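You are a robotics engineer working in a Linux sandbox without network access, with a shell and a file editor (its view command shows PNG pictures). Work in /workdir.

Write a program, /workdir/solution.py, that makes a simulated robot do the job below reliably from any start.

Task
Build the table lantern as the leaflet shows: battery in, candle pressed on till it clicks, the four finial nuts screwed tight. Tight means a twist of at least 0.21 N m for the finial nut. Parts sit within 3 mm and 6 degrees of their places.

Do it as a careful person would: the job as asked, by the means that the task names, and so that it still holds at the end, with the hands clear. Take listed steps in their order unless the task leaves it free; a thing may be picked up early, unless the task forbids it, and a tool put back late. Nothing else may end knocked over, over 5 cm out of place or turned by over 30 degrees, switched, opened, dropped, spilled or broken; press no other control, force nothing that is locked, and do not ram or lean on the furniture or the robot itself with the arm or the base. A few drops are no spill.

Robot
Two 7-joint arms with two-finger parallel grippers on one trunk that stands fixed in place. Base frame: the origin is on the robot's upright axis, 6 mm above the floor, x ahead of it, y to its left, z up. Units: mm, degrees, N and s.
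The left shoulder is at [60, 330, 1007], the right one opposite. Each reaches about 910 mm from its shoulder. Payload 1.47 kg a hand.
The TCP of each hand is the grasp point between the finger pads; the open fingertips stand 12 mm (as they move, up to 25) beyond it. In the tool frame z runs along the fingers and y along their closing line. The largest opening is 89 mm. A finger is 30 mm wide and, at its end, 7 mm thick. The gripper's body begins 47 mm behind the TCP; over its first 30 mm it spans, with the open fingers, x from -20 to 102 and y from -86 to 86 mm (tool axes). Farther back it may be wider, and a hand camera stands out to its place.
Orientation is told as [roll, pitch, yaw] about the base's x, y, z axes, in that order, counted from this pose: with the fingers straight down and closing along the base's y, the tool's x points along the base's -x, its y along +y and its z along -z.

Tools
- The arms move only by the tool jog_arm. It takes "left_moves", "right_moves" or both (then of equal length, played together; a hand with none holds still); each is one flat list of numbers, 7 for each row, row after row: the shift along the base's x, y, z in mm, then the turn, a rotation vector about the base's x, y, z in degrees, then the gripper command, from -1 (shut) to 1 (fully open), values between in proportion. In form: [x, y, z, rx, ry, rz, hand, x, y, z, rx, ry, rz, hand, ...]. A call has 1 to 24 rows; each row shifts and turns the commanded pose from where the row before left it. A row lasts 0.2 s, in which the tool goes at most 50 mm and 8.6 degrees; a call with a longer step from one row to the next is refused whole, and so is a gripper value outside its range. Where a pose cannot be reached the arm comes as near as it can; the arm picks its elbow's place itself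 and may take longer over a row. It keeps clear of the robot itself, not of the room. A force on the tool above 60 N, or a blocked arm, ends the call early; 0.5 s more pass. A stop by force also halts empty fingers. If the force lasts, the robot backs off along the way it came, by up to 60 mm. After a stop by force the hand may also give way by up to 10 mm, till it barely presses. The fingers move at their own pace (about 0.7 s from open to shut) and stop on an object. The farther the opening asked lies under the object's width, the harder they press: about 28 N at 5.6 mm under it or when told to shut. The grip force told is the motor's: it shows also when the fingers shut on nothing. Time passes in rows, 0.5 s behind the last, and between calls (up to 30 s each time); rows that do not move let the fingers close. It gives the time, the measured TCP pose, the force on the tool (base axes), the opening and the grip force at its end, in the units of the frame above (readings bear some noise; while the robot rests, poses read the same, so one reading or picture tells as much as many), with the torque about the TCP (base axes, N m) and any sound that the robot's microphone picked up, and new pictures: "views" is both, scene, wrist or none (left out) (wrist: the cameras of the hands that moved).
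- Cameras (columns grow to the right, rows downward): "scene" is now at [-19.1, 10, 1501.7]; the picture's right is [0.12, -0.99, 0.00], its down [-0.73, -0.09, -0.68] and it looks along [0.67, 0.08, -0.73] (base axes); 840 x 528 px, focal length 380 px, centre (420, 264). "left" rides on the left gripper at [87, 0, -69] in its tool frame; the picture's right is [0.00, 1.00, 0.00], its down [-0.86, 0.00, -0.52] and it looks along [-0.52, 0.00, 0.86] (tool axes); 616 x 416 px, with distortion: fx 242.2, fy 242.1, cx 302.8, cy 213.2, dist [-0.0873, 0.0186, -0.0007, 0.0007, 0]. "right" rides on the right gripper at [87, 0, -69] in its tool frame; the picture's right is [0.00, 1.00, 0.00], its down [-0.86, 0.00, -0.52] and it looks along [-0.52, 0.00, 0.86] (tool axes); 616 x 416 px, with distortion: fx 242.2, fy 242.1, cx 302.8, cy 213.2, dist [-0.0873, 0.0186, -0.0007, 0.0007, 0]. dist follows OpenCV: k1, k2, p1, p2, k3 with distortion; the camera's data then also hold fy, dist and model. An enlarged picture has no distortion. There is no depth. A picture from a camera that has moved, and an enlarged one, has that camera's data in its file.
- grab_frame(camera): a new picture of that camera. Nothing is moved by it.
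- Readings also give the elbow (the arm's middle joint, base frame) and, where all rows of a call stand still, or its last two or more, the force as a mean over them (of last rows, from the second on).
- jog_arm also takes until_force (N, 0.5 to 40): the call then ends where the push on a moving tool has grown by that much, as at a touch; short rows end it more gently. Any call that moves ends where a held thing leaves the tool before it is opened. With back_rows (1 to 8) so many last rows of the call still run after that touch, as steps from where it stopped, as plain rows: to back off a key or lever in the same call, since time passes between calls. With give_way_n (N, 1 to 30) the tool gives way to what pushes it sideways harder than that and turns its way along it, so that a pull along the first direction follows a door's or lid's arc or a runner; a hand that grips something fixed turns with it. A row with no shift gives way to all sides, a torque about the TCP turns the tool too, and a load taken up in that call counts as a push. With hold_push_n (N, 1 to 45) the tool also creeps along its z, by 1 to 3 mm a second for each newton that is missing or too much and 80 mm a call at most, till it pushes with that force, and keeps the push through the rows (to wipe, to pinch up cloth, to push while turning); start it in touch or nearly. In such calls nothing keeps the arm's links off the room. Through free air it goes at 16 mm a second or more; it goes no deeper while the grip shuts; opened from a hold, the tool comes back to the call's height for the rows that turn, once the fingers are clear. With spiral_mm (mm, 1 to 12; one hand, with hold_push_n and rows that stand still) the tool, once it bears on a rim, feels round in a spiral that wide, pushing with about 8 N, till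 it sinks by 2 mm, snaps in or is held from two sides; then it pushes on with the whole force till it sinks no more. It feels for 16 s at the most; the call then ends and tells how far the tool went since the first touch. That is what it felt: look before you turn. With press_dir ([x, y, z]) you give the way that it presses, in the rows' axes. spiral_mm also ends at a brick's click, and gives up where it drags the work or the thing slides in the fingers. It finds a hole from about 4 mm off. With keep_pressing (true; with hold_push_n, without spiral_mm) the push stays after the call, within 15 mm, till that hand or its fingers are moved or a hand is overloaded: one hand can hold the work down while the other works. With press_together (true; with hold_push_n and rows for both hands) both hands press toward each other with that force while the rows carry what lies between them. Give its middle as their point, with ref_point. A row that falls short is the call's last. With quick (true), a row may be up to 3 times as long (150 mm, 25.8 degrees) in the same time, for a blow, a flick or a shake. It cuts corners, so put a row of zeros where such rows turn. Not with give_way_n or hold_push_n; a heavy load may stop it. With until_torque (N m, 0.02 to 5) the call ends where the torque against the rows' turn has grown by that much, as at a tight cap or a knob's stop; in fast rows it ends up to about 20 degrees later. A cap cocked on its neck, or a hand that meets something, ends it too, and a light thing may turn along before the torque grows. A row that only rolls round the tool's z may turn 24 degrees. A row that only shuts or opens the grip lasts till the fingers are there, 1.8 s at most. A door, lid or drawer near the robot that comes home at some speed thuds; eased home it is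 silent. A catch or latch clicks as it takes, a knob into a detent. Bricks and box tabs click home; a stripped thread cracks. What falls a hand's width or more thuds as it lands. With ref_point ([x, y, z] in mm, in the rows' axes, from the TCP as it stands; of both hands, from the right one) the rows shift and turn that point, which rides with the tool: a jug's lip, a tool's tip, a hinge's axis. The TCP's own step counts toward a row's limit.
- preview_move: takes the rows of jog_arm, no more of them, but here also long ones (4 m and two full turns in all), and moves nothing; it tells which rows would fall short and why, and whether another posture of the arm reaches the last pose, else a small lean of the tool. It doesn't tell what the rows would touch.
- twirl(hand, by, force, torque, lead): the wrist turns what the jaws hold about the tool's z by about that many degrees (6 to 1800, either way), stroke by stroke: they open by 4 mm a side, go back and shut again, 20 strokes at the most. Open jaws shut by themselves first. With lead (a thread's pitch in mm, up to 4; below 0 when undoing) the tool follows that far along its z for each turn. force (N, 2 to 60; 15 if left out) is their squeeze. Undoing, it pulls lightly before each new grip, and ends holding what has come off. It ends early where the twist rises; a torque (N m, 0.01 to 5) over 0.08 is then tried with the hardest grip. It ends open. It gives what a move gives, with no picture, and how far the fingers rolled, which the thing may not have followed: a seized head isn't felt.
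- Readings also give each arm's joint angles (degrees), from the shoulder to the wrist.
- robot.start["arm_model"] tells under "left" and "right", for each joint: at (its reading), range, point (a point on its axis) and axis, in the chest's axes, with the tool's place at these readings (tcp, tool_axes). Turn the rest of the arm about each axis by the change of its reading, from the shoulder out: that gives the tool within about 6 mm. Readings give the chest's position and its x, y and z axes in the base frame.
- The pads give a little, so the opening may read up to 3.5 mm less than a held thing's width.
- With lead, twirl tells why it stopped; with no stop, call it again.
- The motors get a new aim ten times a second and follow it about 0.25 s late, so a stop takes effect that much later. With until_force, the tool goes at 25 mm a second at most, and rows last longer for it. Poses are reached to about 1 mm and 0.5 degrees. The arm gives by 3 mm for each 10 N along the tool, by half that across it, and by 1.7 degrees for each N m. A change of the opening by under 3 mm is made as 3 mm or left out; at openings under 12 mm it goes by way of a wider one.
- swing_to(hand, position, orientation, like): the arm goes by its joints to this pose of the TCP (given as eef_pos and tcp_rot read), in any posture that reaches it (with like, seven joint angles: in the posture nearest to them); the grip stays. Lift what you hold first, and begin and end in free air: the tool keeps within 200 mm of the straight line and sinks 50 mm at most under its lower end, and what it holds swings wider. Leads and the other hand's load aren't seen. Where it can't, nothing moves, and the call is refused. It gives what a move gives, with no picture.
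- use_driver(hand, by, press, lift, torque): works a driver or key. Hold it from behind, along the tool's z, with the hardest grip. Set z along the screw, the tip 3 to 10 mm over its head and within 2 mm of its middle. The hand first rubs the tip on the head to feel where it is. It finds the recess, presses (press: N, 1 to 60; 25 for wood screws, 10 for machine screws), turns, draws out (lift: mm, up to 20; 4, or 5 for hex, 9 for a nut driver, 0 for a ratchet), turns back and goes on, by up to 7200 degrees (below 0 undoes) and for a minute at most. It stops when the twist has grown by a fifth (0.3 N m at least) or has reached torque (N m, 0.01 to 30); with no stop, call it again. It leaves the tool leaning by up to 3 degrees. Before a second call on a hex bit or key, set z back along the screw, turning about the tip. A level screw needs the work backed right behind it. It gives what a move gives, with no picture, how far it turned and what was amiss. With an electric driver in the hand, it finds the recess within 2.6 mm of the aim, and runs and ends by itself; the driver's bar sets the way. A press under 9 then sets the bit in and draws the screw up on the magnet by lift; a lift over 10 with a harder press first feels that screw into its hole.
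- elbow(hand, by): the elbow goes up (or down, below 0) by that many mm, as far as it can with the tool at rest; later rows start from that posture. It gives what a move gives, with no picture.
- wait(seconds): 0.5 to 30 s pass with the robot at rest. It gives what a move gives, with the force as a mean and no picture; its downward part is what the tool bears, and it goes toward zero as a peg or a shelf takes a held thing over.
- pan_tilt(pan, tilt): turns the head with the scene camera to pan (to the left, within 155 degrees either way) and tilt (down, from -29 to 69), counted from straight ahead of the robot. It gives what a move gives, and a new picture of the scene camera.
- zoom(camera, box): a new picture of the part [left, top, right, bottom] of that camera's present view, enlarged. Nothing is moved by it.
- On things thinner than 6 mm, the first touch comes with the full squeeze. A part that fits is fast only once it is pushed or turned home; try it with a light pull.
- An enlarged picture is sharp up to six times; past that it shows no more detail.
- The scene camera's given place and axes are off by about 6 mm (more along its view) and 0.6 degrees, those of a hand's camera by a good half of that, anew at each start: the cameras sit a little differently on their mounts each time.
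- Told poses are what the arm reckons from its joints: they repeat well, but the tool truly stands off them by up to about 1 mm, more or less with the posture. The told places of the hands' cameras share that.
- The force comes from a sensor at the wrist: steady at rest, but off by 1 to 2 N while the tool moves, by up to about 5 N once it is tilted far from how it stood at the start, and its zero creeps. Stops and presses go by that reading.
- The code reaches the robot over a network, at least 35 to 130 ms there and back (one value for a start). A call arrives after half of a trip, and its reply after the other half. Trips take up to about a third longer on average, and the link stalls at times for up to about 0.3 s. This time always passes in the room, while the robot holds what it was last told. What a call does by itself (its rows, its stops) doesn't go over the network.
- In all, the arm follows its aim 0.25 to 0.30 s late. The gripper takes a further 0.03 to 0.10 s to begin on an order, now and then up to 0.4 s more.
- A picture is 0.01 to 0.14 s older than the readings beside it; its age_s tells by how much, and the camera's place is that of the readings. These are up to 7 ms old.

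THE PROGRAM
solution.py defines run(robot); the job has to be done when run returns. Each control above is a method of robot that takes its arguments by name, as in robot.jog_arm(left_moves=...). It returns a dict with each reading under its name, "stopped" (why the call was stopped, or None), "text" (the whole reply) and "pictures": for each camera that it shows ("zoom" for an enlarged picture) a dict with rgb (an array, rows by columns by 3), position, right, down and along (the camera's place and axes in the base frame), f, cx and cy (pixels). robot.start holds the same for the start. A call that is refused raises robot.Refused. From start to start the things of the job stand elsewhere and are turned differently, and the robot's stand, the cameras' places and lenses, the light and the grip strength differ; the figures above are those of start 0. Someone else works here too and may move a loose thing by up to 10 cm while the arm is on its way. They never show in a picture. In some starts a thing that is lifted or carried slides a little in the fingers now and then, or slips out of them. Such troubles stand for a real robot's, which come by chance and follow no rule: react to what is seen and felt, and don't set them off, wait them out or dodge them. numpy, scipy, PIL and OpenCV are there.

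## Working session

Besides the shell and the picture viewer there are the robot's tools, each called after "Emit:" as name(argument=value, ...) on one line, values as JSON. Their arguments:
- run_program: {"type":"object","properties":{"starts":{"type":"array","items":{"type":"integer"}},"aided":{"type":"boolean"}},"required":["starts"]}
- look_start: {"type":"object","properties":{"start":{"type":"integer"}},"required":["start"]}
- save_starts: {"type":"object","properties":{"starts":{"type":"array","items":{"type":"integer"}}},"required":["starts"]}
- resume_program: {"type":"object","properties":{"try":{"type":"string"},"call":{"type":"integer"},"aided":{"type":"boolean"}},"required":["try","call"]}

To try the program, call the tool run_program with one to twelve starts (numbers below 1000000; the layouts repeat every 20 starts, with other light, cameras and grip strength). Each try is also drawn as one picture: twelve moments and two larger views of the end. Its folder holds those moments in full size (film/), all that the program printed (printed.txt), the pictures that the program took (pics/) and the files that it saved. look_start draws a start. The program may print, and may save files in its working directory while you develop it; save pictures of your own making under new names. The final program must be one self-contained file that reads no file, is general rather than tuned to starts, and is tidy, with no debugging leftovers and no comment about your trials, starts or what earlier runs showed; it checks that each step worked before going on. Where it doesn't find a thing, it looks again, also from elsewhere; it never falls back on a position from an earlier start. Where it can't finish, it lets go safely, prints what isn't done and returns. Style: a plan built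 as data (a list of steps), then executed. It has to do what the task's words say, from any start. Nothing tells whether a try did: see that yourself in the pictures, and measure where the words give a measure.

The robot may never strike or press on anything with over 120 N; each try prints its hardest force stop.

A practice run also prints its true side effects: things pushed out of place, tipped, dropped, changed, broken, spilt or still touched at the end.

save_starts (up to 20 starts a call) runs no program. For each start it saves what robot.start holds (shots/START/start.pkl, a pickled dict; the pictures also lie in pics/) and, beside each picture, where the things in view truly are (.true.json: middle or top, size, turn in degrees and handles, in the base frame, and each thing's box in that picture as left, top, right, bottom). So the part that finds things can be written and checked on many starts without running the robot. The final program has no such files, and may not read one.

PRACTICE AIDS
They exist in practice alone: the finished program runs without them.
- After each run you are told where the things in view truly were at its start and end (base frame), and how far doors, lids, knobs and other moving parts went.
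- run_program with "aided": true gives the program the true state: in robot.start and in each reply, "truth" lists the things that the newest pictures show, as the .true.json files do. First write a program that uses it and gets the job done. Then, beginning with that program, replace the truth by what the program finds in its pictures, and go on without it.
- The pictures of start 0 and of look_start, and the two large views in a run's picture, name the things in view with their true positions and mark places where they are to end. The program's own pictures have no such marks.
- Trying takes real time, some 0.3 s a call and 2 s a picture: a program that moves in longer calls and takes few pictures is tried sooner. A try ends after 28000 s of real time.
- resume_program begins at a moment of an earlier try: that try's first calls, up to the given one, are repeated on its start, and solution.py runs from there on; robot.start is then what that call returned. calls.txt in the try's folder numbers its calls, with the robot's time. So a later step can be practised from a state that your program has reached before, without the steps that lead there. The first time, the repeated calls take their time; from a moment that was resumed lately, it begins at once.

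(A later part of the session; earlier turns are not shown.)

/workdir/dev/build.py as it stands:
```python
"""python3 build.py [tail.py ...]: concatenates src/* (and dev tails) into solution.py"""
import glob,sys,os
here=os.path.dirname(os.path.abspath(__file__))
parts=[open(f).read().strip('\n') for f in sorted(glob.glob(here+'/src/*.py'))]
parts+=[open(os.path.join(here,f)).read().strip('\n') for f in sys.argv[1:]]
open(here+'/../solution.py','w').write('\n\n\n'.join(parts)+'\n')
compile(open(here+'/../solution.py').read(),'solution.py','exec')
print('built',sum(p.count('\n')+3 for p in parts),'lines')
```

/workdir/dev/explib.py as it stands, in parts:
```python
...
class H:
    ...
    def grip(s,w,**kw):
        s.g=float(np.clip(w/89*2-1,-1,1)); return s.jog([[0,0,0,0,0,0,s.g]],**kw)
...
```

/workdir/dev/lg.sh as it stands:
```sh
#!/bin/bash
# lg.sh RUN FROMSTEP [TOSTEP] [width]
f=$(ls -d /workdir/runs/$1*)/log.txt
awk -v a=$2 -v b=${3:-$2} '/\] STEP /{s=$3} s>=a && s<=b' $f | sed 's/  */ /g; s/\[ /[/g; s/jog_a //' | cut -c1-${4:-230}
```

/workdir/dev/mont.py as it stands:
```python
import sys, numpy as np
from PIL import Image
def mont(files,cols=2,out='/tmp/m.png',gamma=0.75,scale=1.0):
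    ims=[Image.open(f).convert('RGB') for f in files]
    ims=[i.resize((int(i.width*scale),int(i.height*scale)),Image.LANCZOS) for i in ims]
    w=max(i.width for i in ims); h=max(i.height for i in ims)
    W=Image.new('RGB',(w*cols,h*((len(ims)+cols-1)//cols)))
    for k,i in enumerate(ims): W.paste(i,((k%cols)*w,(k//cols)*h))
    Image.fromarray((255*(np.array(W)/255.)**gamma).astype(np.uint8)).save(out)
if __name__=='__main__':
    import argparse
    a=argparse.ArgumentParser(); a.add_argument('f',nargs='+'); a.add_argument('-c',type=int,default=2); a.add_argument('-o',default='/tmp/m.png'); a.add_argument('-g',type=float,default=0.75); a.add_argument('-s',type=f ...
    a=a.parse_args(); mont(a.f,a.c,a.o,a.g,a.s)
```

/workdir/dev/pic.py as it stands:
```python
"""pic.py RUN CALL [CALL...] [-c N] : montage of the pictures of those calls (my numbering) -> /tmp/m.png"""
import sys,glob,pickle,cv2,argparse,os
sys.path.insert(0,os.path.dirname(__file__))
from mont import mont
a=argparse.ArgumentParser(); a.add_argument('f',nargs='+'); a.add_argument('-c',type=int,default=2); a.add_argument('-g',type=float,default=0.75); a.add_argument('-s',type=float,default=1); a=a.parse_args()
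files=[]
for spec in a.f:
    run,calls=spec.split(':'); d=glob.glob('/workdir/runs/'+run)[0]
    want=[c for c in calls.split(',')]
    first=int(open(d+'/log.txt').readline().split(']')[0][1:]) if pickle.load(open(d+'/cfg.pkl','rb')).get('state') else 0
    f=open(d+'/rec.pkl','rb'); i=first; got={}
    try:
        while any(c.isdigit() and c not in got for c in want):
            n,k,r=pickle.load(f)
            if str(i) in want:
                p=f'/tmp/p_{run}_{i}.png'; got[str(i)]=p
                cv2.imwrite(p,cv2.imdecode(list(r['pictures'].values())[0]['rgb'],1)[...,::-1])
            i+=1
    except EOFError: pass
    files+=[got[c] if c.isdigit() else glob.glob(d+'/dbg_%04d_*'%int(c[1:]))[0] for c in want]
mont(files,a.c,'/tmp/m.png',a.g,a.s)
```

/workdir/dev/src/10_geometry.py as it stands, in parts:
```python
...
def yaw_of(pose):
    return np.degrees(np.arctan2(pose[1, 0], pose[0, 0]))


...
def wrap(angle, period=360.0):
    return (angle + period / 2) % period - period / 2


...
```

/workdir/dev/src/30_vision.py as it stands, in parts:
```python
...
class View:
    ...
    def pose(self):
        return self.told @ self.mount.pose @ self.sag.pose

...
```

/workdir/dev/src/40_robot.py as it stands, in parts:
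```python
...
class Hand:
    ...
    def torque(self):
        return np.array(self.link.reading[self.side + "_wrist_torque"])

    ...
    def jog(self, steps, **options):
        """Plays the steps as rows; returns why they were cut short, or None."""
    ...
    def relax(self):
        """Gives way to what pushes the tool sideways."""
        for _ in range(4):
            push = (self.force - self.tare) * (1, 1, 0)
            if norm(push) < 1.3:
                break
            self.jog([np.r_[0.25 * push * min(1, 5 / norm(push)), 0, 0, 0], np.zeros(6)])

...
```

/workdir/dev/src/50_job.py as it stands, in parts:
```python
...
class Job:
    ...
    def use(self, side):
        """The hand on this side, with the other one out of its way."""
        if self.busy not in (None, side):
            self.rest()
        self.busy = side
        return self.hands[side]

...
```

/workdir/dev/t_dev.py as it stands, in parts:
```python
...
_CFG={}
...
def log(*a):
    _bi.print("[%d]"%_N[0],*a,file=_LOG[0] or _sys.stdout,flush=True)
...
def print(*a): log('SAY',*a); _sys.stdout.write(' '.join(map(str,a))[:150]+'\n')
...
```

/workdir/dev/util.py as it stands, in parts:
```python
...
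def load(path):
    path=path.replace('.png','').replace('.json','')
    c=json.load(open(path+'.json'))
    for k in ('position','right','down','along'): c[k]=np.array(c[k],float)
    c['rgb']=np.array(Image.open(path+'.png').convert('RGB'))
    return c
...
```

View /workdir/start0/pics/000_scene.png

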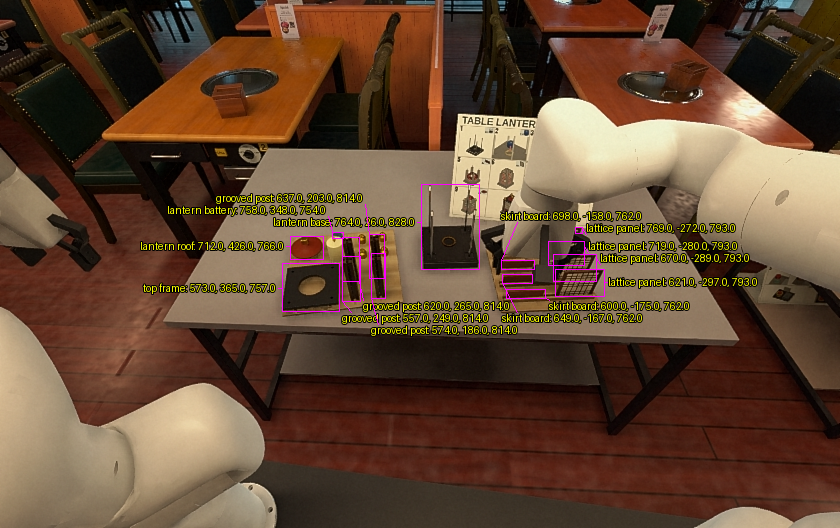

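```bash
cd /workdir; dev/lg.sh 031 645 656 200; dev/lg.sh 031 689 702 200; dev/lg.sh 030_start14 660 672 400
```

```text
(no output)
```

```bash
cd /workdir; cat dev/lg.sh; dev/lg.sh 031_start14 645 656 200; dev/lg.sh 031_start14 689 702 200; head -20 runs/031_start14/log.txt | cut -c1-200
```

```text
#!/bin/bash
# lg.sh RUN FROMSTEP [TOSTEP] [width]
f=$(ls -d /workdir/runs/$1*)/log.txt
awk -v a=$2 -v b=${3:-$2} '/\] STEP /{s=$3} s>=a && s<=b' $f | sed 's/  */ /g; s/\[ /[/g; s/jog_a //' | cut -c1-${4:-230}
[648]   . jog_a l 11 [0. 0. 0.]  t 1110.1 [639.2, -21.0, 950.5] [-0.2, 0.8, 118.9] F [0.1, 0.3, -0.3] w 34.4 
[649] start {'base': -86.0} [639.2 -21.  950.5]
[650]   . jog_a l 4 [ 0.  0. 17.]  t 1111.7 [639.0, -20.6, 966.4] [-0.2, 0.8, 118.9] F [0.1, 0.3, -0.3] w 34.4 
[651]   . jog_a l 11 [0. 0. 0.]  t 1114.5 [639.1, -20.5, 966.4] [-0.2, 0.8, 118.9] F [0.1, 0.4, -0.3] w 34.4 
[652]   . jog_a l 1 [0. 0. 0.]  t 1115.5 [639.1, -20.6, 966.4] [-0.2, 0.8, 118.9] F [0.1, 0.2, -0.3] w 14.8 
[652] w 14.8
[653]   . jog_a l 12 [  0.   0. -12.] {'until_force': 4} t 1117.2 [639.1, -20.6, 966.2] [-0.2, 0.8, 118.9] F [0.6, -0.1, -0.1] w 14.8 STOP 5 (left hand):  on the row's line, as far along as the tool g
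[653] touch 15.700000000000045
[654]   . jog_a l 2 [ 0.1 -0.1 -2. ]  t 1118.3 [639.1, -20.6, 966.2] [-0.3, 0.9, 118.9] F [-0.5, 0.6, 2.4] w 14.8 
[655]   . jog_a l 2 [-0.2  0.  -2. ]  t 1119.3 [639.0, -20.6, 965.9] [-0.4, 1.0, 118.9] F [-0.7, 1.9, 4.3] w 14.8 
[656]   . jog_a l 2 [-0.2  0.4 -2. ]  t 1120.4 [639.1, -20.4, 965.8] [-0.3, 1.0, 118.9] F [-1.9, 1.5, 5.5] w 14.8 
[657]   . jog_a l 2 [-0.5  0.3 -2. ]  t 1121.4 [639.1, -20.4, 965.5] [-0.5, 1.3, 118.9] F [0.2, 0.3, 7.2] w 14.8 
[658]   . jog_a l 2 [ 0. -0. -2.]  t 1122.5 [639.0, -20.5, 965.3] [-0.5, 1.4, 118.9] F [-0.2, 0.6, 9.3] w 14.8 
[659]   . jog_a l 2 [-0.1  0.  -2. ]  t 1123.5 [639.0, -20.5, 964.8] [-0.6, 1.4, 118.9] F [-1.3, 1.4, 11.5] w 14.8 
[660]   . jog_a l 2 [-0.4  0.2 -2. ]  t 1124.5 [638.9, -20.6, 964.1] [-0.6, 1.5, 118.9] F [-2.0, 1.7, 12.6] w 14.8 
[661]   . jog_a l 2 [-0.5  0.3 -2. ]  t 1125.6 [638.9, -20.7, 963.6] [-0.7, 1.7, 118.9] F [-0.2, 0.8, 14.3] w 14.8 
[662]   . jog_a l 2 [-0.1  0.1 -2. ]  t 1126.6 [638.8, -20.7, 963.5] [-0.7, 1.8, 118.9] F [-0.7, 1.3, 16.3] w 14.8 
[663]   . jog_a l 2 [-0.2  0.2 -2. ]  t 1127.6 [638.8, -20.7, 963.4] [-0.7, 1.9, 118.9] F [-1.4, 1.7, 18.4] w 14.8 
[664]   . jog_a l 2 [-0.4  0.3 -2. ]  t 1128.7 [638.7, -20.6, 963.4] [-0.9, 2.1, 118.9] F [-0.6, 1.4, 19.8] w 14.8 
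[665]   . jog_a l 2 [-0.2  0.2 -2. ]  t 1129.7 [638.7, -20.6, 963.3] [-0.9, 2.2, 118.9] F [-1.4, 2.0, 22.1] w 14.8 
```

```bash
cd /workdir; grep -E '^\[(69[0-9]|70[0-2]|71[5-9])\]' runs/031_start14/log.txt | cut -c1-200; grep -E 'twirl' runs/030_start14/log.txt | cut -c1-420; grep -E 'twirl' runs/023*/log.txt | cut -c1-420; ls runs
```

```text
[690]   . jog_a l 5 [ 0.  0. 20.]  t 1155.0 [636.7, -24.3, 963.1] [-3.1, -2.1, 59.0] F [8.5, -9.5, 15.8] w 14.8 
[691]   . jog_a l 1 [0. 0. 0.]  t 1156.4 [636.7, -24.3, 963.2] [-2.9, -2.2, 59.0] F [0.3, 0.5, -0.3] w 35.6 
[692] {'base': -86.0}
[693]   . jog_a l 1 [0.  0.  4.3]  t 1157.3 [634.1, -16.9, 950.8] [-1.5, -2.7, 58.9] F [1.1, 0.0, -0.3] w 36.1 
[694]   . jog_a l 11 [0. 0. 0.]  t 1160.2 [634.1, -16.5, 950.8] [-2.8, 0.2, 118.5] F [0.2, 0.4, -0.2] w 35.6 
[695]   . jog_a l 1 [0. 0. 0.]  t 1161.2 [634.8, -16.3, 951.1] [-2.8, 0.2, 118.6] F [1.2, 1.8, -0.1] w 23.2 
[696]   . jog_a l 2 [0.2 0.4 0. ]  t 1162.2 [634.8, -16.3, 951.1] [-2.8, 0.2, 118.6] F [1.3, 2.5, 0.1] w 23.2 
[697]   . jog_a l 2 [0.3 0.5 0. ]  t 1163.3 [634.8, -16.3, 951.1] [-2.8, 0.2, 118.6] F [1.0, 1.0, -0.2] w 23.2 
[697] w 23.2
[698]   . jog_a l 12 [  0.   0. -12.] {'until_force': 4} t 1164.7 [634.8, -16.3, 951.1] [-2.7, 0.3, 118.6] F [1.1, 0.4, 0.2] w 23.2 STOP 4 (left hand):  on the row's line, as far along as the tool got
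[698] touch 0.6000000000000227
[699]   . jog_a l 2 [ 0.2  0.  -2. ]  t 1165.8 [634.8, -16.3, 951.1] [-2.7, 0.3, 118.6] F [0.0, 0.9, 2.7] w 23.2 
[700]   . jog_a l 2 [-0.   0.1 -2. ]  t 1166.8 [634.8, -16.3, 951.0] [-2.7, 0.4, 118.5] F [-1.0, 1.6, 5.0] w 23.2 
[701]   . jog_a l 2 [-0.3  0.3 -2. ]  t 1167.9 [634.7, -16.2, 951.0] [-2.9, 0.7, 118.5] F [0.9, 0.5, 6.3] w 23.2 
[702]   . jog_a l 2 [ 0.2  0.  -2. ]  t 1169.5 [634.8, -16.3, 950.2] [-3.0, 0.5, 118.6] F [0.0, 1.1, 8.4] w 23.2 
[715]   . jog_a l 2 [-0.7  0.6 -2. ]  t 1183.1 [635.0, -16.1, 946.7] [-2.9, 1.1, 118.5] F [-0.5, 1.5, 33.4] w 23.2 
[716]   . jog_a l 2 [-0.2  0.3 -2. ]  t 1184.2 [635.0, -16.0, 946.7] [-2.9, 1.3, 118.5] F [1.5, 0.4, 35.2] w 23.2 
[717]   . jog_a l 2 [ 0.3  0.  -2. ]  t 1185.2 [635.0, -16.0, 946.7] [-2.9, 1.3, 118.5] F [-2.2, 2.9, 38.2] w 23.2 
[717] pushed -3.7999999999999545 [-2.2  2.9 38.2] 23.2 -0.019999999999999997
[718]   . jog_a l 3 [0. 0. 0.]  t 1186.4 [635.5, -16.3, 946.8] [-3.2, 1.4, 114.4] F [-0.3, 1.6, 37.6] w 23.5 
[718] X 0 -65.6 0.24 [-0.3  1.6 37.6] 23.5  []
[719]   . jog_a l 3 [0. 0. 0.]  t 1187.7 [636.2, -17.0, 946.8] [-3.4, 1.2, 109.2] F [1.1, 0.4, 36.8] w 23.5 
[719] X 1 -70.8 0.25 [ 1.1  0.4 36.8] 23.5  []
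[666]   . twirl l 1 [0. 0. 0.] {'by': 1800, 'force': 20, 'torque': 0.12, 'lead': 1.0} t 1017.0 [638.7, -22.2, 952.6] [-0.1, -0.7, -17.4] F [0.1, 0.3, -0.4] w 35.3 fingers rolled: 1070.0 | strokes: 7
[667]   . twirl l 1 [0. 0. 0.] {'by': 1800, 'force': 20, 'torque': 0.12, 'lead': 1.0} t 1085.2 [639.3, -21.2, 949.4] [-0.1, -0.5, -18.0] F [0.2, 0.3, -0.3] w 34.7 fingers rolled: 1080.0 | strokes: 7
[668]   . twirl l 1 [0. 0. 0.] {'by': 1800, 'force': 20, 'torque': 0.12, 'lead': 1.0} t 1104.8 [638.9, -21.1, 950.1] [-0.2, 0.8, 136.5] F [0.3, 0.3, -0.4] w 34.4 fingers rolled: 17.0 | strokes: 2 | stopped: the twist at the wrist rose to the torque asked for
runs/023_start3/log.txt:[703]   . twirl l 1 [0. 0. 0.] {'by': 1800, 'force': 20, 'torque': 0.15, 'lead': 1.0} t 1051.2 [631.1, -28.0, 939.3] [-0.4, -1.4, -18.8] F [0.1, -0.2, 0.1] w 35.3 fingers rolled: 1070.0 | strokes: 7
runs/023_start3/log.txt:[704]   . twirl l 1 [0. 0. 0.] {'by': 1800, 'force': 20, 'torque': 0.15, 'lead': 1.0} t 1110.6 [630.4, -28.0, 937.1] [-0.9, -1.4, -18.7] F [-0.2, -0.2, 0.5] w 35.3 fingers rolled: 900.0 | strokes: 6
runs/023_start3/log.txt:[705]   . twirl l 1 [0. 0. 0.] {'by': 1800, 'force': 20, 'torque': 0.15, 'lead': 1.0} t 1134.4 [630.7, -28.1, 937.0] [-1.7, -0.1, 39.1] F [-0.2, -0.1, 0.4] w 35.6 fingers rolled: 132.0 | strokes: 3 | stopped: the twist at the wrist rose to the torque asked for
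runs/023_start3/log.txt:[745]   . twirl l 1 [0. 0. 0.] {'by': 1800, 'force': 20, 'torque': 0.15, 'lead': 1.0} t 1245.6 [628.0, 75.4, 938.1] [0.4, -0.5, -19.2] F [-0.3, 0.2, 0.2] w 35.3 fingers rolled: 1070.0 | strokes: 7
runs/023_start3/log.txt:[746]   . twirl l 1 [0. 0. 0.] {'by': 1800, 'force': 20, 'torque': 0.15, 'lead': 1.0} t 1306.6 [628.1, 75.4, 936.8] [0.6, -0.5, -19.1] F [-0.3, 0.1, 0.0] w 35.3 fingers rolled: 900.0 | strokes: 6
runs/023_start3/log.txt:[747]   . twirl l 1 [0. 0. 0.] {'by': 1800, 'force': 20, 'torque': 0.15, 'lead': 1.0} t 1337.9 [627.7, 75.3, 936.0] [-0.9, -0.2, 141.7] F [0.0, 0.4, -0.2] w 34.7 fingers rolled: 188.0 | strokes: 4 | stopped: the twist at the wrist rose to the torque asked for
runs/023_start3/log.txt:[784]   . twirl l 1 [0. 0. 0.] {'by': 1800, 'force': 20, 'torque': 0.15, 'lead': 1.0} t 1443.5 [527.2, -32.0, 938.3] [-0.1, -0.7, -29.2] F [-0.1, 0.2, 0.4] w 35.3 fingers rolled: 1080.0 | strokes: 7
runs/023_start3/log.txt:[785]   . twirl l 1 [0. 0. 0.] {'by': 1800, 'force': 20, 'torque': 0.15, 'lead': 1.0} t 1502.7 [526.6, -31.5, 937.4] [-0.8, -0.5, -39.3] F [-0.2, 0.1, 0.1] w 35.3 fingers rolled: 910.0 | strokes: 6
runs/023_start3/log.txt:[786]   . twirl l 1 [0. 0. 0.] {'by': 1800, 'force': 20, 'torque': 0.15, 'lead': 1.0} t 1526.2 [526.8, -31.6, 937.5] [-0.7, 0.5, 28.3] F [0.0, 0.0, 0.2] w 35.6 fingers rolled: 132.0 | strokes: 3 | stopped: the twist at the wrist rose to the torque asked for
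runs/023_start3/log.txt:[826]   . twirl l 1 [0. 0. 0.] {'by': 1800, 'force': 20, 'torque': 0.15, 'lead': 1.0} t 1636.1 [523.9, 72.5, 938.1] [0.2, -0.3, -8.8] F [0.0, 0.2, 0.0] w 35.3 fingers rolled: 1060.0 | strokes: 7
runs/023_start3/log.txt:[827]   . twirl l 1 [0. 0. 0.] {'by': 1800, 'force': 20, 'torque': 0.15, 'lead': 1.0} t 1706.0 [522.7, 73.1, 935.5] [0.3, 0.0, -9.4] F [0.3, -0.2, 0.2] w 35.3 fingers rolled: 1080.0 | strokes: 7
runs/023_start3/log.txt:[828]   . twirl l 1 [0. 0. 0.] {'by': 1800, 'force': 20, 'torque': 0.15, 'lead': 1.0} t 1727.8 [523.9, 73.0, 935.3] [0.0, 0.2, 120.3] F [0.0, 0.1, 0.2] w 35.6 fingers rolled: 40.0 | strokes: 2 | stopped: the twist at the wrist rose to the torque asked for
runs/023_start4/log.txt:[684]   . twirl l 1 [0. 0. 0.] {'by': 1800, 'force': 20, 'torque': 0.15, 'lead': 1.0} t 1002.8 [639.7, -10.8, 948.8] [-0.3, -0.8, -16.4] F [-0.7, 0.8, 1.2] w 35.3 fingers rolled: 1070.0 | strokes: 7
runs/023_start4/log.txt:[685]   . twirl l 1 [0. 0. 0.] {'by': 1800, 'force': 20, 'torque': 0.15, 'lead': 1.0} t 1071.3 [640.0, -10.3, 945.5] [-0.9, -0.5, -16.5] F [-0.6, 1.1, 0.9] w 35.3 fingers rolled: 1080.0 | strokes: 7
runs/023_start4/log.txt:[686]   . twirl l 1 [0. 0. 0.] {'by': 1800, 'force': 20, 'torque': 0.15, 'lead': 1.0} t 1090.7 [639.6, -10.7, 945.8] [0.2, 0.7, 154.7] F [-0.8, 1.3, 1.2] w 35.3 fingers rolled: 2.0 | strokes: 2 | stopped: the twist at the wrist rose to the torque asked for
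runs/023_start4/log.txt:[703]   . twirl l 1 [0. 0. 0.] {'by': 1800, 'force': 20, 'torque': 0.15, 'lead': 1.0} t 1120.8 [639.8, -11.3, 945.6] [0.0, 0.8, 113.3] F [-0.7, 1.1, 1.0] w 34.9 fingers rolled: 0.0 | strokes: 2 | stopped: the twist at the wrist rose to the torque asked for
runs/023_start4/log.txt:[720]   . twirl l 1 [0. 0. 0.] {'by': 1800, 'force': 20, 'torque': 0.15, 'lead': 1.0} t 1151.1 [639.7, -10.9, 945.8] [-0.2, 0.6, 71.2] F [-0.8, 1.2, 1.0] w 34.9 fingers rolled: 0.0 | strokes: 2 | stopped: the twist at the wrist rose to the torque asked for
runs/023_start4/log.txt:[737]   . twirl l 1 [0. 0. 0.] {'by': 1800, 'force': 20, 'torque': 0.15, 'lead': 1.0} t 1181.7 [639.4, -11.4, 945.9] [-0.4, 0.3, 28.4] F [-1.1, 1.2, 0.9] w 34.9 fingers rolled: 1.0 | strokes: 2 | stopped: the twist at the wrist rose to the torque asked for
runs/023_start4/log.txt:[791]   . twirl l 1 [0. 0. 0.] {'by': 1800, 'force': 20, 'torque': 0.15, 'lead': 1.0} t 1309.7 [631.7, 92.9, 948.8] [0.0, 0.7, -17.0] F [-0.9, 0.8, 1.3] w 35.3 fingers rolled: 1070.0 | strokes: 7
runs/023_start4/log.txt:[792]   . twirl l 1 [0. 0. 0.] {'by': 1800, 'force': 20, 'torque': 0.15, 'lead': 1.0} t 1377.8 [633.1, 92.6, 946.8] [0.6, 0.0, -17.6] F [-0.9, 1.2, 1.3] w 35.3 fingers rolled: 1080.0 | strokes: 7
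runs/023_start4/log.txt:[793]   . twirl l 1 [0. 0. 0.] {'by': 1800, 'force': 20, 'torque': 0.15, 'lead': 1.0} t 1398.5 [633.4, 92.9, 947.3] [-0.4, 0.4, -172.9] F [-1.1, 1.2, 1.3] w 35.9 fingers rolled: 31.0 | strokes: 2 | stopped: the twist at the wrist rose to the torque asked for
runs/023_start4/log.txt:[810]   . twirl l 1 [0. 0. 0.] {'by': 1800, 'force': 20, 'torque': 0.15, 'lead': 1.0} t 1429.3 [632.9, 92.5, 947.2] [-0.3, -0.2, 145.0] F [-0.5, 1.2, 1.4] w 35.3 fingers rolled: 1.0 | strokes: 2 | stopped: the twist at the wrist rose to the torque asked for
runs/023_start4/log.txt:[827]   . twirl l 1 [0. 0. 0.] {'by': 1800, 'force': 20, 'torque': 0.15, 'lead': 1.0} t 1459.8 [632.7, 92.1, 947.2] [0.0, -0.2, 102.8] F [-0.5, 1.3, 1.4] w 35.3 fingers rolled: 1.0 | strokes: 2 | stopped: the twist at the wrist rose to the torque asked for
runs/023_start4/log.txt:[844]   . twirl l 1 [0. 0. 0.] {'by': 1800, 'force': 20, 'torque': 0.15, 'lead': 1.0} t 1489.6 [632.3, 92.3, 946.9] [0.0, -0.3, 60.7] F [-0.2, 1.0, 1.8] w 35.3 fingers rolled: 0.0 | strokes: 2 | stopped: the twist at the wrist rose to the torque asked for
runs/023_start4/log.txt:[889]   . twirl l 1 [0. 0. 0.] {'by': 1800, 'force': 20, 'torque': 0.15, 'lead': 1.0} t 1607.9 [536.4, -18.1, 947.2] [-0.8, -0.6, -37.3] F [-0.5, 1.3, 1.7] w 35.3 fingers rolled: 1090.0 | strokes: 7
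runs/023_start4/log.txt:[890]   . twirl l 1 [0. 0. 0.] {'by': 1800, 'force': 20, 'torque': 0.15, 'lead': 1.0} t 1682.8 [536.0, -18.1, 944.1] [-0.1, 1.1, 23.0] F [-0.1, 1.4, 1.8] w 35.3 fingers rolled: 1036.0 | strokes: 8 | stopped: the twist at the wrist rose to the torque asked for
runs/023_start4/log.txt:[908]   . twirl l 1 [0. 0. 0.] {'by': 1800, 'force': 20, 'torque': 0.15, 'lead': 1.0} t 1715.4 [536.0, -18.2, 944.0] [0.2, 0.6, 67.8] F [-0.2, 1.1, 1.8] w 34.9 fingers rolled: 1.0 | strokes: 2 | stopped: the twist at the wrist rose to the torque asked for
runs/023_start4/log.txt:[925]   . twirl l 1 [0. 0. 0.] {'by': 1800, 'force': 20, 'torque': 0.15, 'lead': 1.0} t 1745.8 [536.1, -18.1, 944.0] [-0.1, 0.3, 25.6] F [-0.3, 1.1, 1.6] w 34.9 fingers rolled: 0.0 | strokes: 2 | stopped: the twist at the wrist rose to the torque asked for
runs/023_start4/log.txt:[943]   . twirl l 1 [0. 0. 0.] {'by': 1800, 'force': 20, 'torque': 0.15, 'lead': 1.0} t 1778.7 [536.0, -17.5, 944.1] [0.0, 0.0, 73.3] F [-0.2, 0.7, 2.0] w 34.4 fingers rolled: 0.0 | strokes: 2 | stopped: the twist at the wrist rose to the torque asked for
runs/023_start4/log.txt:[960]   . twirl l 1 [0. 0. 0.] {'by': 1800, 'force': 20, 'torque': 0.15, 'lead': 1.0} t 1808.8 [536.0, -18.1, 943.9] [0.0, 0.2, 29.7] F [0.1, 0.9, 2.0] w 34.4 fingers rolled: 0.0 | strokes: 2 | stopped: the twist at the wrist rose to the torque asked for
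runs/023_start4/log.txt:[1015]   . twirl l 1 [0. 0. 0.] {'by': 1800, 'force': 20, 'torque': 0.15, 'lead': 1.0} t 1940.7 [528.1, 86.5, 949.1] [0.2, -0.4, -28.5] F [-0.2, 0.7, 2.3] w 35.3 fingers rolled: 1090.0 | strokes: 7
runs/023_start4/log.txt:[1016]   . twirl l 1 [0. 0. 0.] {'by': 1800, 'force': 20, 'torque': 0.15, 'lead': 1.0} t 2009.1 [528.1, 87.2, 946.1] [-0.5, -0.5, -9.1] F [-0.1, 1.0, 2.1] w 35.3 fingers rolled: 1060.0 | strokes: 7
runs/023_start4/log.txt:[1017]   . twirl l 1 [0. 0. 0.] {'by': 1800, 'force': 20, 'torque': 0.15, 'lead': 1.0} t 2030.2 [527.6, 86.9, 945.9] [0.5, 0.5, -168.2] F [-0.1, 0.7, 1.8] w 35.3 fingers rolled: 37.0 | strokes: 2 | stopped: the twist at the wrist rose to the torque asked for
runs/023_start4/log.txt:[1034]   . twirl l 1 [0. 0. 0.] {'by': 1800, 'force': 20, 'torque': 0.15, 'lead': 1.0} t 2060.1 [528.1, 87.3, 945.7] [0.0, 0.8, 150.3] F [0.2, 0.8, 2.0] w 35.3 fingers rolled: 0.0 | strokes: 2 | stopped: the twist at the wrist rose to the torque asked for
002_start1
003_start7
004_start7
005_start7
006_start7
007_start7
008_start7
009_start7
010_start7
011_start0
011_start2
011_start4
011_start6
012_start0
013_start1
014_start1
015_start1
016_start1
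017_start1
018_start1
019_start1
020_start1
021_start1
022_start2
022_start3
022_start4
022_start5
022_start6
022_start7
022_start8
022_start9
023_start2
023_start3
023_start4
023_start6
024_start4
025_start4
026_start4
027_start4
028_start4
029_start4
030_start10
030_start11
030_start12
030_start13
030_start14
030_start15
030_start16
030_start17
030_start18
030_start19
030_start7
030_start8
031_start14
```

```bash
cd /workdir; grep -c quick runs/02[4-9]*/log.txt; grep -h twirl runs/02[0-1]*/log.txt runs/02[4-9]*/log.txt | sed 's/.*{\(.*\)} t.*w /\1 /' | cut -c1-200 | sort | uniq -c | head -30; for r in 024 025 026 027 028 029; do echo == $r; grep -v '\] *\. ' runs/${r}_start4/log.txt | cut -c1-150 | head -12; done; ls runs/030_start14/ | head -20; grep -n "STEP 1[89]" runs/030_start14/log.txt
```

```text
runs/024_start4/log.txt:1
runs/025_start4/log.txt:1
runs/026_start4/log.txt:1
runs/027_start4/log.txt:0
runs/028_start4/log.txt:1
runs/029_start4/log.txt:1
== 024
[660] [{'name': 'lantern base', 'centre': [584.0, 36.0, 836.0], 'size': [150.0, 150.0, 188.0], 'yaw': -86.0, 'tilt': 0, 'foot_top_z': [742.0, 930.0]},
[663] X 0 161.5 0.07 []
[665] X 1 159.6 0.11 []
[667] X 2 157.8 0.1 []
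[669] X 3 155.6 0.08 []
[671] X 4 153.7 0.08 []
[673] X 5 151.8 0.03 []
[675] X 6 149.6 0.04 []
[677] X 7 147.5 0.06 []
[679] X 8 145.6 0.09 []
[681] X 9 143.6 0.11 []
[683] X 10 141.8 0.05 []
== 025
[660] {'lantern base': -86.0, 'top frame': -86.0}
[666] back {'lantern base': -86.0, 'top frame': -86.0}
[668] X 0 -33.7 -0.01 [-0.8  1.   0.9] {'lantern base': -86.0, 'top frame': -86.0}
[670] X 1 -36.4 0.0 [-0.9  1.2  1.2] {'lantern base': -86.0, 'top frame': -86.0}
[672] X 2 -39.7 -0.01 [-0.9  1.3  0.8] {'lantern base': -86.0, 'top frame': -86.0}
[674] X 3 -42.5 0.0 [-0.8  1.2  1. ] {'lantern base': -86.0, 'top frame': -86.0}
[676] X 4 -45.6 -0.02 [-0.9  1.3  1.1] {'lantern base': -86.0, 'top frame': -86.0}
[678] X 5 -48.5 0.0 [-0.8  1.5  1. ] {'lantern base': -86.0, 'top frame': -86.0}
[680] X 6 -51.6 -0.01 [-0.4  1.6  1. ] {'lantern base': -86.0, 'top frame': -86.0}
[682] X 7 -54.5 0.01 [-0.3  1.3  1.1] {'lantern base': -86.0, 'top frame': -86.0}
[684] X 8 -57.2 0.02 [-0.8  1.   1. ] {'lantern base': -86.0, 'top frame': -86.0}
[686] X 9 -60.6 0.0 [-1.6  1.5  0.9] {'lantern base': -86.0, 'top frame': -86.0}
== 026
[660] 6 {'base': -86.0, 'rame': -86.0}
[669] back {'base': -86.0, 'rame': -86.0}
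[671] X 0 -57.5 0.05 [-0.6  1.1  1. ] {'base': -86.0, 'rame': -86.0}
[673] X 1 -60.4 0.01 [-0.5  0.7  1. ] {'base': -86.0, 'rame': -86.0}
[675] X 2 -63.6 0.0 [-1.1  1.   0.9] {'base': -86.0, 'rame': -86.0}
[677] X 3 -66.6 0.07 [-0.6  1.2  1. ] {'base': -86.0, 'rame': -86.0}
[679] X 4 -69.6 0.11 [-0.7  1.3  1.1] {'base': -86.0, 'rame': -86.0}
[681] X 5 -72.5 0.05 [-1.4  1.6  1.3] {'base': -86.0, 'rame': -86.0}
[683] X 6 -75.2 0.11 [-0.4  0.9  1.1] {'base': -86.0, 'rame': -86.0}
[685] X 7 -78.3 0.08 [-0.4  1.1  0.7] {'base': -86.0, 'rame': -86.0}
[687] X 8 -81.4 0.12 [-0.7  1.2  1. ] {'base': -86.0, 'rame': -86.0}
[689] X 9 -84.3 0.11 [-0.8  1.5  1. ] {'base': -86.0, 'rame': -86.0}
== 027
[662] [('lantern base', [584.0, 36.0, 836.0], -86.0), ('grooved post', [529.0, 85.0, 838.0], -86.0), ('skirt board', [635.0, 40.0, 790.0], 94.0), ('la
[663] [('lantern base', [584.0, 36.0, 836.0], -86.0), ('grooved post', [529.0, 85.0, 838.0], -86.0), ('skirt board', [635.0, 40.0, 790.0], 94.0), ('la
[663] SAY The lantern is built.
[663] END t 1074.1 cpu 1 real 4
== 028
[662] (16, {'base': -86.0, 'rame': -86.0})
[664] (16, {'base': -86.0, 'rame': -86.0})
[666] (16, {'base': -86.0, 'rame': -86.0})
[668] (16, {'base': -86.0, 'rame': -86.0})
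[670] (16, {'base': -86.0, 'rame': -86.0})
[672] (16, {'base': -86.0, 'rame': -86.0})
[674] (16, {'base': -86.0, 'rame': -86.0})
[676] (16, {'base': -86.0, 'rame': -86.0})
[678] (16, {'base': -86.0, 'rame': -86.0})
[680] (16, {'base': -86.0, 'rame': -86.0})
[682] (16, {'base': -86.0, 'rame': -86.0})
[684] (16, {'base': -86.0, 'rame': -86.0})
== 029
[663] start (16, {'base': -86.0, 'rame': -86.0, ' nut': -105.0}) ['lantern base', 'grooved post', 'skirt board', 'grooved post', 'lattice panel', 'gro
[667] back (16, {'base': -86.0, 'rame': -86.0, ' nut': -93.0})
[669] X 0 -57.3 -0.01 (16, {'base': -86.0, 'rame': -86.0, ' nut': -96.0})
[671] X 1 -60.5 0.0 (16, {'base': -86.0, 'rame': -86.0, ' nut': -99.0})
[673] X 2 -63.6 0.03 (16, {'base': -86.0, 'rame': -86.0, ' nut': -102.0})
[675] X 3 -66.5 0.03 (16, {'base': -86.0, 'rame': -86.0, ' nut': -105.0})
[677] X 4 -69.4 0.08 (16, {'base': -86.0, 'rame': -86.0, ' nut': -107.0})
[679] X 5 -72.5 0.12 (16, {'base': -86.0, 'rame': -86.0, ' nut': -110.0})
[681] X 6 -75.5 0.05 (16, {'base': -86.0, 'rame': -86.0, ' nut': -110.0})
[683] X 7 -78.6 0.09 (16, {'base': -86.0, 'rame': -86.0, ' nut': -110.0})
[685] X 8 -81.4 0.07 (16, {'base': -86.0, 'rame': -86.0, ' nut': -111.0})
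[687] X 9 -84.4 0.11 (16, {'base': -86.0, 'rame': -86.0, ' nut': -112.0})
calls.txt
cfg.pkl
dbg_0005_track.jpg
dbg_0010_fit.jpg
dbg_0010_track.jpg
dbg_0017_track.jpg
dbg_0019_track.jpg
dbg_0020_track.jpg
dbg_0029_track.jpg
dbg_0031_track.jpg
dbg_0039_track.jpg
dbg_0047_track.jpg
dbg_0049_track.jpg
dbg_0057_track.jpg
dbg_0065_track.jpg
dbg_0073_track.jpg
dbg_0075_track.jpg
dbg_0083_track.jpg
dbg_0105_fit.jpg
dbg_0105_track.jpg
730:[646] STEP 18 finial nut 1 tight t 930.8 cpu 44 real 1229
912:[818] STEP 19 finial nut 2 tight t 1303.6 cpu 46 real 2158
```

```bash
cd /workdir; grep -v '\] *\. ' runs/029_start4/log.txt | sed "s/(16, {'base': -86.0, 'rame': -86.0,//" | cut -c1-100 | tail -42 | paste - - ; grep quick runs/029_start4/log.txt | cut -c1-200; dev/lg.sh 030_start14 18 18 | grep -v '\] \. ' | head -12; python3 dev/pic.py 030_start14:650,668 -c 2 -s 1 -g 0.8
```

```text
[663] start  ' nut': -105.0}) ['lantern base', 'grooved post', 'skirt board', 'grooved post', 'latti	[667] back  ' nut': -93.0})
[669] X 0 -57.3 -0.01  ' nut': -96.0})	[671] X 1 -60.5 0.0  ' nut': -99.0})
[673] X 2 -63.6 0.03  ' nut': -102.0})	[675] X 3 -66.5 0.03  ' nut': -105.0})
[677] X 4 -69.4 0.08  ' nut': -107.0})	[679] X 5 -72.5 0.12  ' nut': -110.0})
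[681] X 6 -75.5 0.05  ' nut': -110.0})	[683] X 7 -78.6 0.09  ' nut': -110.0})
[685] X 8 -81.4 0.07  ' nut': -111.0})	[687] X 9 -84.4 0.11  ' nut': -112.0})
[689] X 10 -87.4 0.11  ' nut': -114.0})	[691] X 11 -90.3 0.17  ' nut': -116.0})
[693] X 12 -93.1 0.13  ' nut': -118.0})	[695] X 13 -96.1 0.22  ' nut': -120.0})
[697] X 14 -99.2 0.23  ' nut': -121.0})	[699] X 15 -102.2 0.16  ' nut': -121.0})
[701] X 16 -105.2 0.2  ' nut': -121.0})	[703] X 17 -108.4 0.2  ' nut': -122.0})
[705] X 18 -111.1 0.23  ' nut': -122.0})	[707] X 19 -114.1 0.17  ' nut': -122.0})
[709] X 20 -117.3 0.2  ' nut': -122.0})	[711] X 21 -120.4 0.16  ' nut': -122.0})
[716] Y 8 0 None 0.15  ' nut': -123.0}) []	[721] Y 23 0 None 0.23  ' nut': -125.0}) []
[726] Y 25 1 None 0.16  ' nut': -126.0}) []	[726] SAY The lantern is built.
[726] END t 1130.9 cpu 1 real 167	
[725]   . jog_a l 4 [0. 0. 0.] {'quick': True} t 1130.9 [640.6, -9.3, 945.6] [-0.8, 0.1, 59.8] F [1.3, 1.9, 0.8] w 22.9 
[646] STEP 18 finial nut 1 tight t 930.8 cpu 44 real 1229
[650] track nut (8, 0) sup 0.81 [694.19 214.09 754.53 -0. -0. 0.21] moved [-1.28 0.49 0.15 -0. -0. 0. ]
[658] fit nut sup [0.77 0.84] [637.28 -22.42 950. -0.52 0.22 -26.09] moved [-0.06 -0.39 0.37 -0.35 0.19 -0. ]
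[658] fit lantern sup [0.67 0.79] [583.21 26.66 743.78 -0. 0. 3.47] moved [0.1 0.46 -0.3 0. -0. -0. ]
[662] fit nut sup [0.74 0.86] [638.91 -22.33 945.24 0.18 -0. -26.59] moved [-0.2 0.16 -0.36 0.02 0.15 0. ]
[662] fit lantern sup [0.64 0.79] [583.22 26.86 743.44 -0. 0. 3.43] moved [0.02 0.2 -0.34 0. -0. -0.03]
[662] fit nut sup [0.76 0.85] [639.25 -22.63 945.53 0.1 -0.17 -26.59] moved [0.44 -0.12 0.29 -0.04 -0.18 -0. ]
[662] fit body sup [0.84 0.84] [583.35 26.55 743.91 -0. 0. 3.38] moved [0.11 -0.31 0.47 0. -0. -0.05]
[664] aimed [0.09 -0.12 14.42 0.13 -0.14 0.02]
[665] lower 8 [-0.27 -0.13 6.92 0.03 -0.14 0.02] [0.1 -0.2 0.8]
[687] twists [0. 0.13 0.13 0.16 0.13 0.18 0.15 0.2 0.15 0.14 0.06 0.06 0.07 0.06 0.04 0.07 0.07]
[707] twists [0. 0.09 0.15 0.16 0.12 0.14 0.12 0.17 0.15 0.13 0.13 0.07 0.04 0.02 0.07 0.08 0.09]Traceback (most recent call last):
  File "/workdir/dev/pic.py", line 17, in <module>
    cv2.imwrite(p,cv2.imdecode(list(r['pictures'].values())[0]['rgb'],1)[...,::-1])
                               ~~~~~~~~~~~~~~~~~~~~~~~~~~~~^^^
IndexError: list index out of range
```

```bash
cd /workdir; python3 dev/pic.py 030_start14:650,661 -c 2 -s 1 -g 0.8
```

```text
(no output)
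```

View /tmp/m.png

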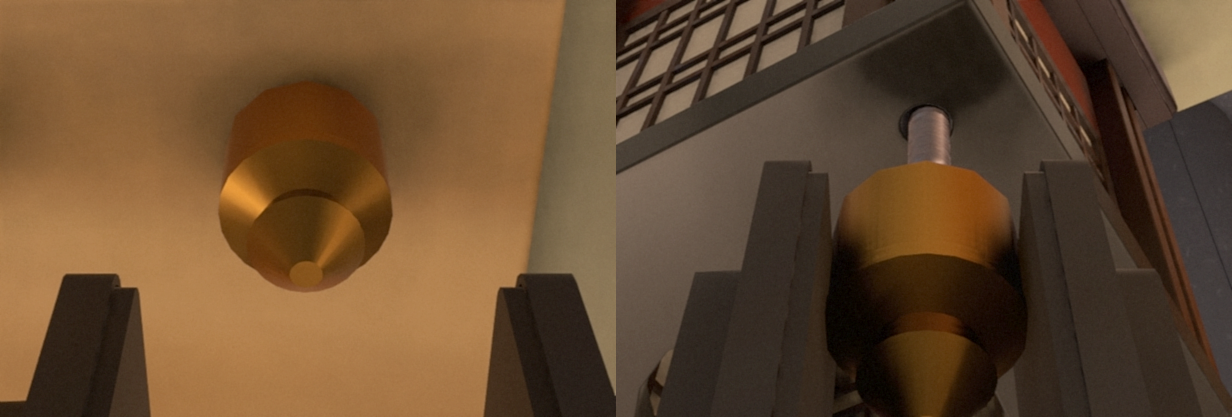

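```bash
cd /workdir; grep -h until_torque runs/*/log.txt | cut -c1-260 | head -12; python3 - <<'E'
import pickle
f=open('runs/031_start14/rec.pkl','rb')
for i in range(6):
    n,k,r=pickle.load(f); print(n,k if 'left_moves' not in k else '',[t['name'].split()[-1] for t in r.get('truth',[])], r.get('left_finger_force'))
E
grep -E '^\[(67[0-9]|68[0-7])\]' runs/030_start14/log.txt | sed 's/.* w //' | tr '\n' ' '; python3 - <<'E'
import pickle,glob
for d in sorted(glob.glob('/workdir/runs/030_*'))+sorted(glob.glob('/workdir/runs/023_*')):
    f=open(d+'/rec.pkl','rb'); m=0
    try:
        while True:
            n,k,r=pickle.load(f); m=max(m,r.get('left_finger_force',0))
    except EOFError: pass
    tw=[l for l in open(d+'/log.txt') if 'twists' in l]
    print(d[-11:],m,[max(map(float,l.split('twists')[1].strip(' []\n').replace(',',' ').split())) for l in tw])
E
```

```text
start {} ['base', 'battery', 'post', 'board', 'panel', 'post', 'board', 'panel', 'post', 'board', 'panel', 'post', 'board', 'panel', 'frame', 'roof'] 0.0
pan_tilt {'pan': -120, 'tilt': -20} ['base', 'battery', 'post', 'board', 'panel', 'post', 'board', 'panel', 'post', 'board', 'panel', 'post', 'board', 'panel', 'frame', 'roof'] 0.0
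jog_arm  ['base', 'battery', 'post', 'board', 'panel', 'post', 'board', 'panel', 'post', 'board', 'panel', 'post', 'board', 'panel', 'frame', 'roof'] 0.1
grab_frame {'camera': 'left'} ['base', 'battery', 'post', 'board', 'panel', 'post', 'board', 'panel', 'post', 'board', 'panel', 'post', 'board', 'panel', 'frame', 'roof'] None
jog_arm  ['base', 'battery', 'post', 'board', 'panel', 'post', 'board', 'panel', 'post', 'board', 'panel', 'post', 'board', 'panel', 'frame', 'roof'] 0.0
jog_arm  ['base', 'battery', 'post', 'board', 'panel', 'post', 'board', 'panel', 'post', 'board', 'panel', 'post', 'board', 'panel', 'frame', 'roof'] 0.0
22.7  22.7  22.7  22.7  22.7  22.7  22.4  22.7  22.7  22.7  22.7  22.7  22.7  22.7  22.4  22.7  22.7  22.7  [687] twists [0.   0.13 0.13 0.16 0.13 0.18 0.15 0.2  0.15 0.14 0.06 0.06 0.07 0.06 0.04 0.07 0.07] 030_start10 28.8 []
030_start11 28.8 [0.26, 0.23, 0.24]
030_start12 28.6 [0.39]
030_start13 28.8 [0.36]
030_start14 28.8 [0.2, 0.17, 0.2, 0.2, 0.16, 0.19, 0.18]
030_start15 28.7 []
030_start16 28.6 []
030_start17 28.7 []
030_start18 28.8 []
030_start19 28.7 [0.24, 0.25, 0.23]
/030_start7 28.8 [0.38]
/030_start8 28.6 [0.35]
/023_start2 28.8 []Traceback (most recent call last):
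  File "<stdin>", line 9, in <module>
ValueError: could not convert string to float: '0.34]'
```

```bash
cd /workdir/dev; cat > c.py <<'E'
def _exp(job):
    h=job.use('left'); h.asked=36
    job.link('pan_tilt',pan=-120,tilt=-20); job.link('grab_frame',camera='right')
    def ang():
        r=job.link('grab_frame',camera='left')
        return [(t['name'][-4:],t['yaw'],t['centre'][:2]) for t in r['truth'] if t['centre'][2]>925 or 'base' in t['name']]
    def roll(to):
        b=h.roll(h.pose)-to; h.jog([np.r_[0,0,0,b/12*h.pose[:3,2]]]*12+[np.zeros(6)])
    good=[]
    for to in (120,60,0,-60):
        roll(to); a=ang(); log('roll',to,h.roll(h.pose),h.link.reading['left_joint angles'][6],a)
        if len(a)>1: good.append(to)
    def meas(tag):
        h.grip(36); roll(good[0] if good else 0); log(tag,ang(),job.link.sounds)
    def rows(d,n): return [np.r_[0,0,0,d*h.pose[:3,2]]]*n
    for d in (8,23):
        roll(-40); log('free',d,h.jog(rows(d,5),until_torque=0.05))
    roll(20); h.grip(0); h.relax(); h.jog(rows(-5,7)); meas('loosened')
    roll(-30); t0=h.torque[2]; h.grip(0); h.relax(); tw=[]
    for i in range(22):
        h.jog(rows(3,1)+rows(0,1)); tw.append(h.torque[2]-t0)
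    log(np.array(tw)); meas('slow')
    for d,n,o in ((3,20,dict(until_torque=0.21)),(8,12,dict(until_torque=0.21)),(8,12,dict(until_torque=0.25)),(23,6,dict(until_torque=0.25)),(23,6,{}),(23,6,{}),(70,2,dict(quick=True)),(70,2,dict(quick=True)),(8,12,dict(until_torque=0.25))):
        roll(-60); h.grip(0); h.relax(); y=yaw_of(h.pose)
        try: s=h.jog(rows(d,n),**o)
        except Setback as e: s=str(e)
        meas(f'{d} {n} {o} {s and s[:60]} turned {wrap(y-yaw_of(h.pose)):.0f} T {h.torque[2]-t0:.2f}')
_CFG.update(state="/workdir/runs/030_start14/state_18.pkl",until=0,pre=_exp)
E
python3 build.py t_dev.py c.py
```

```text
built 1609 lines
```

Emit:
resume_program(try="030_start14", call=668, aided=true)

```text
start 14: the program ran to its end; ended at 1249 s after 107 calls; force stops 0; side effects: none; picture: runs/032_start14/film.png
truly, at the start (base frame, mm): lantern base middle [781.0, 46.0, 839.0], turned -85.0 degrees; lantern battery middle [771.0, 344.0, 765.0], turned -90.0 degrees; grooved post middle [615.0, 300.0, 825.0], turned -90.0 degrees; skirt board middle [572.0, -169.0, 773.0], turned -84.0 degrees; lattice panel middle [585.0, -292.0, 804.0], turned -84.0 degrees; grooved post middle [615.0, 235.0, 825.0], turned -90.0 degrees; skirt board middle [622.0, -164.0, 773.0], turned -84.0 degrees; lattice panel middle [635.0, -287.0, 804.0], turned -84.0 degrees; grooved post middle [550.0, 300.0, 825.0], turned -90.0 degrees; skirt board middle [672.0, -158.0, 773.0], turned -84.0 degrees; lattice panel middle [685.0, -282.0, 804.0], turned -84.0 degrees; grooved post middle [550.0, 235.0, 825.0], turned -90.0 degrees; skirt board middle [721.0, -153.0, 773.0], turned -84.0 degrees; lattice panel middle [734.0, -277.0, 804.0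], turned -84.0 degrees; top frame middle [596.0, 408.0, 768.0], turned -90.0 degrees; lantern roof middle [746.0, 431.0, 777.0], turned -90.0 degrees
truly, at the end (base frame, mm): lantern base middle [584.0, 24.0, 839.0], turned -87.0 degrees; grooved post middle [529.0, 73.0, 841.0], turned -88.0 degrees; skirt board middle [636.0, 27.0, 793.0], turned 94.0 degrees; lattice panel middle [636.0, 27.0, 860.0], turned 93.0 degrees; grooved post middle [535.0, -31.0, 841.0], turned -86.0 degrees; skirt board middle [580.0, 76.0, 793.0], turned 3.0 degrees; grooved post middle [633.0, 79.0, 841.0], turned -87.0 degrees; skirt board middle [587.0, -28.0, 793.0], turned 4.0 degrees; lattice panel middle [587.0, -28.0, 860.0], turned 4.0 degrees; grooved post middle [638.0, -25.0, 841.0], turned -87.0 degrees; skirt board middle [532.0, 21.0, 793.0], turned -86.0 degrees; lattice panel middle [531.0, 21.0, 860.0], turned 93.0 degrees; top frame middle [584.0, 24.0, 916.0], turned -87.0 degrees; electric candle middle [584.0, 24.0, 814.0], turned -87.0 degrees; finial nut middle [639.0, -25.0, 935.0], turned -123.0 degrees; finial nut middle [755.0, 274.0, 769.0], turned -90.0 degrees
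The lantern is built.
```

```bash
cd /workdir; grep -v '\] *\. ' runs/032_start14/log.txt | cut -c1-240
```

```text
[650] roll 120 120.21256361568378 115.9 [('base', -86.0, [584.0, 27.0]), (' nut', -109.0, [640.0, -22.0])]
[652] roll 60 60.022761891001004 58.8 [('base', -86.0, [584.0, 27.0]), (' nut', -109.0, [640.0, -22.0])]
[654] roll 0 -0.10960427834558314 1.5 [('base', -86.0, [584.0, 27.0]), (' nut', -109.0, [640.0, -22.0])]
[656] roll -60 -59.97606922743704 -55.4 [('base', -86.0, [584.0, 27.0]), (' nut', -109.0, [640.0, -22.0])]
[658] free 8 None
[660] free 23 None
[666] loosened [('base', -86.0, [584.0, 27.0]), (' nut', -77.0, [640.0, -21.0])] []
[690] [0.02 0.   0.01 0.   0.01 0.02 0.02 0.06 0.07 0.1  0.1  0.15 0.15 0.17 0.2  0.17 0.16 0.14 0.12 0.09 0.08 0.06]
[693] slow [('base', -86.0, [584.0, 27.0]), (' nut', -118.0, [639.0, -22.0])] []
[699] 3 20 {'until_torque': 0.21} stopped in row 3 (left hand): the torque grew by the amount  turned 3 T -0.11 [('base', -86.0, [584.0, 27.0]), (' nut', -118.0, [639.0, -22.0])] []
[705] 8 12 {'until_torque': 0.21} stopped in row 3 (left hand): the torque grew by the amount  turned 6 T -0.12 [('base', -86.0, [584.0, 27.0]), (' nut', -119.0, [639.0, -22.0])] []
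[711] 8 12 {'until_torque': 0.25} stopped in row 9 (left hand): the torque grew by the amount  turned 61 T -0.05 [('base', -88.0, [582.0, 26.0]), (' nut', -122.0, [635.0, -24.0])] []
[719] 23 6 {'until_torque': 0.25} stopped in row 4 (left hand): the torque grew by the amount  turned 63 T -0.04 [('base', -87.0, [583.0, 24.0]), (' nut', -123.0, [637.0, -25.0])] []
[726] 23 6 {} None turned 136 T 0.05 [('base', -87.0, [583.0, 24.0]), (' nut', -124.0, [637.0, -26.0])] []
[734] 23 6 {} out of reach turned 0 T -0.03 [('base', -87.0, [583.0, 24.0]), (' nut', -123.0, [638.0, -25.0])] []
[737] REFUSED jog_arm row 1 steps farther than a row can; nothing moved
[740] 70 2 {'quick': True} jog_arm was refused: row 1 steps farther than a row can; not turned 0 T -0.05 [('base', -87.0, [583.0, 24.0]), (' nut', -123.0, [638.0, -25.0])] []
[743] REFUSED jog_arm row 1 steps farther than a row can; nothing moved
[746] 70 2 {'quick': True} jog_arm was refused: row 1 steps farther than a row can; not turned 0 T -0.04 [('base', -87.0, [583.0, 24.0]), (' nut', -123.0, [638.0, -25.0])] []
[753] 8 12 {'until_torque': 0.25} out of reach turned 0 T -0.02 [('base', -87.0, [584.0, 24.0]), (' nut', -123.0, [639.0, -25.0])] []
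[753] SAY The lantern is built.
[753] END t 1248.6 cpu 1 real 244
```

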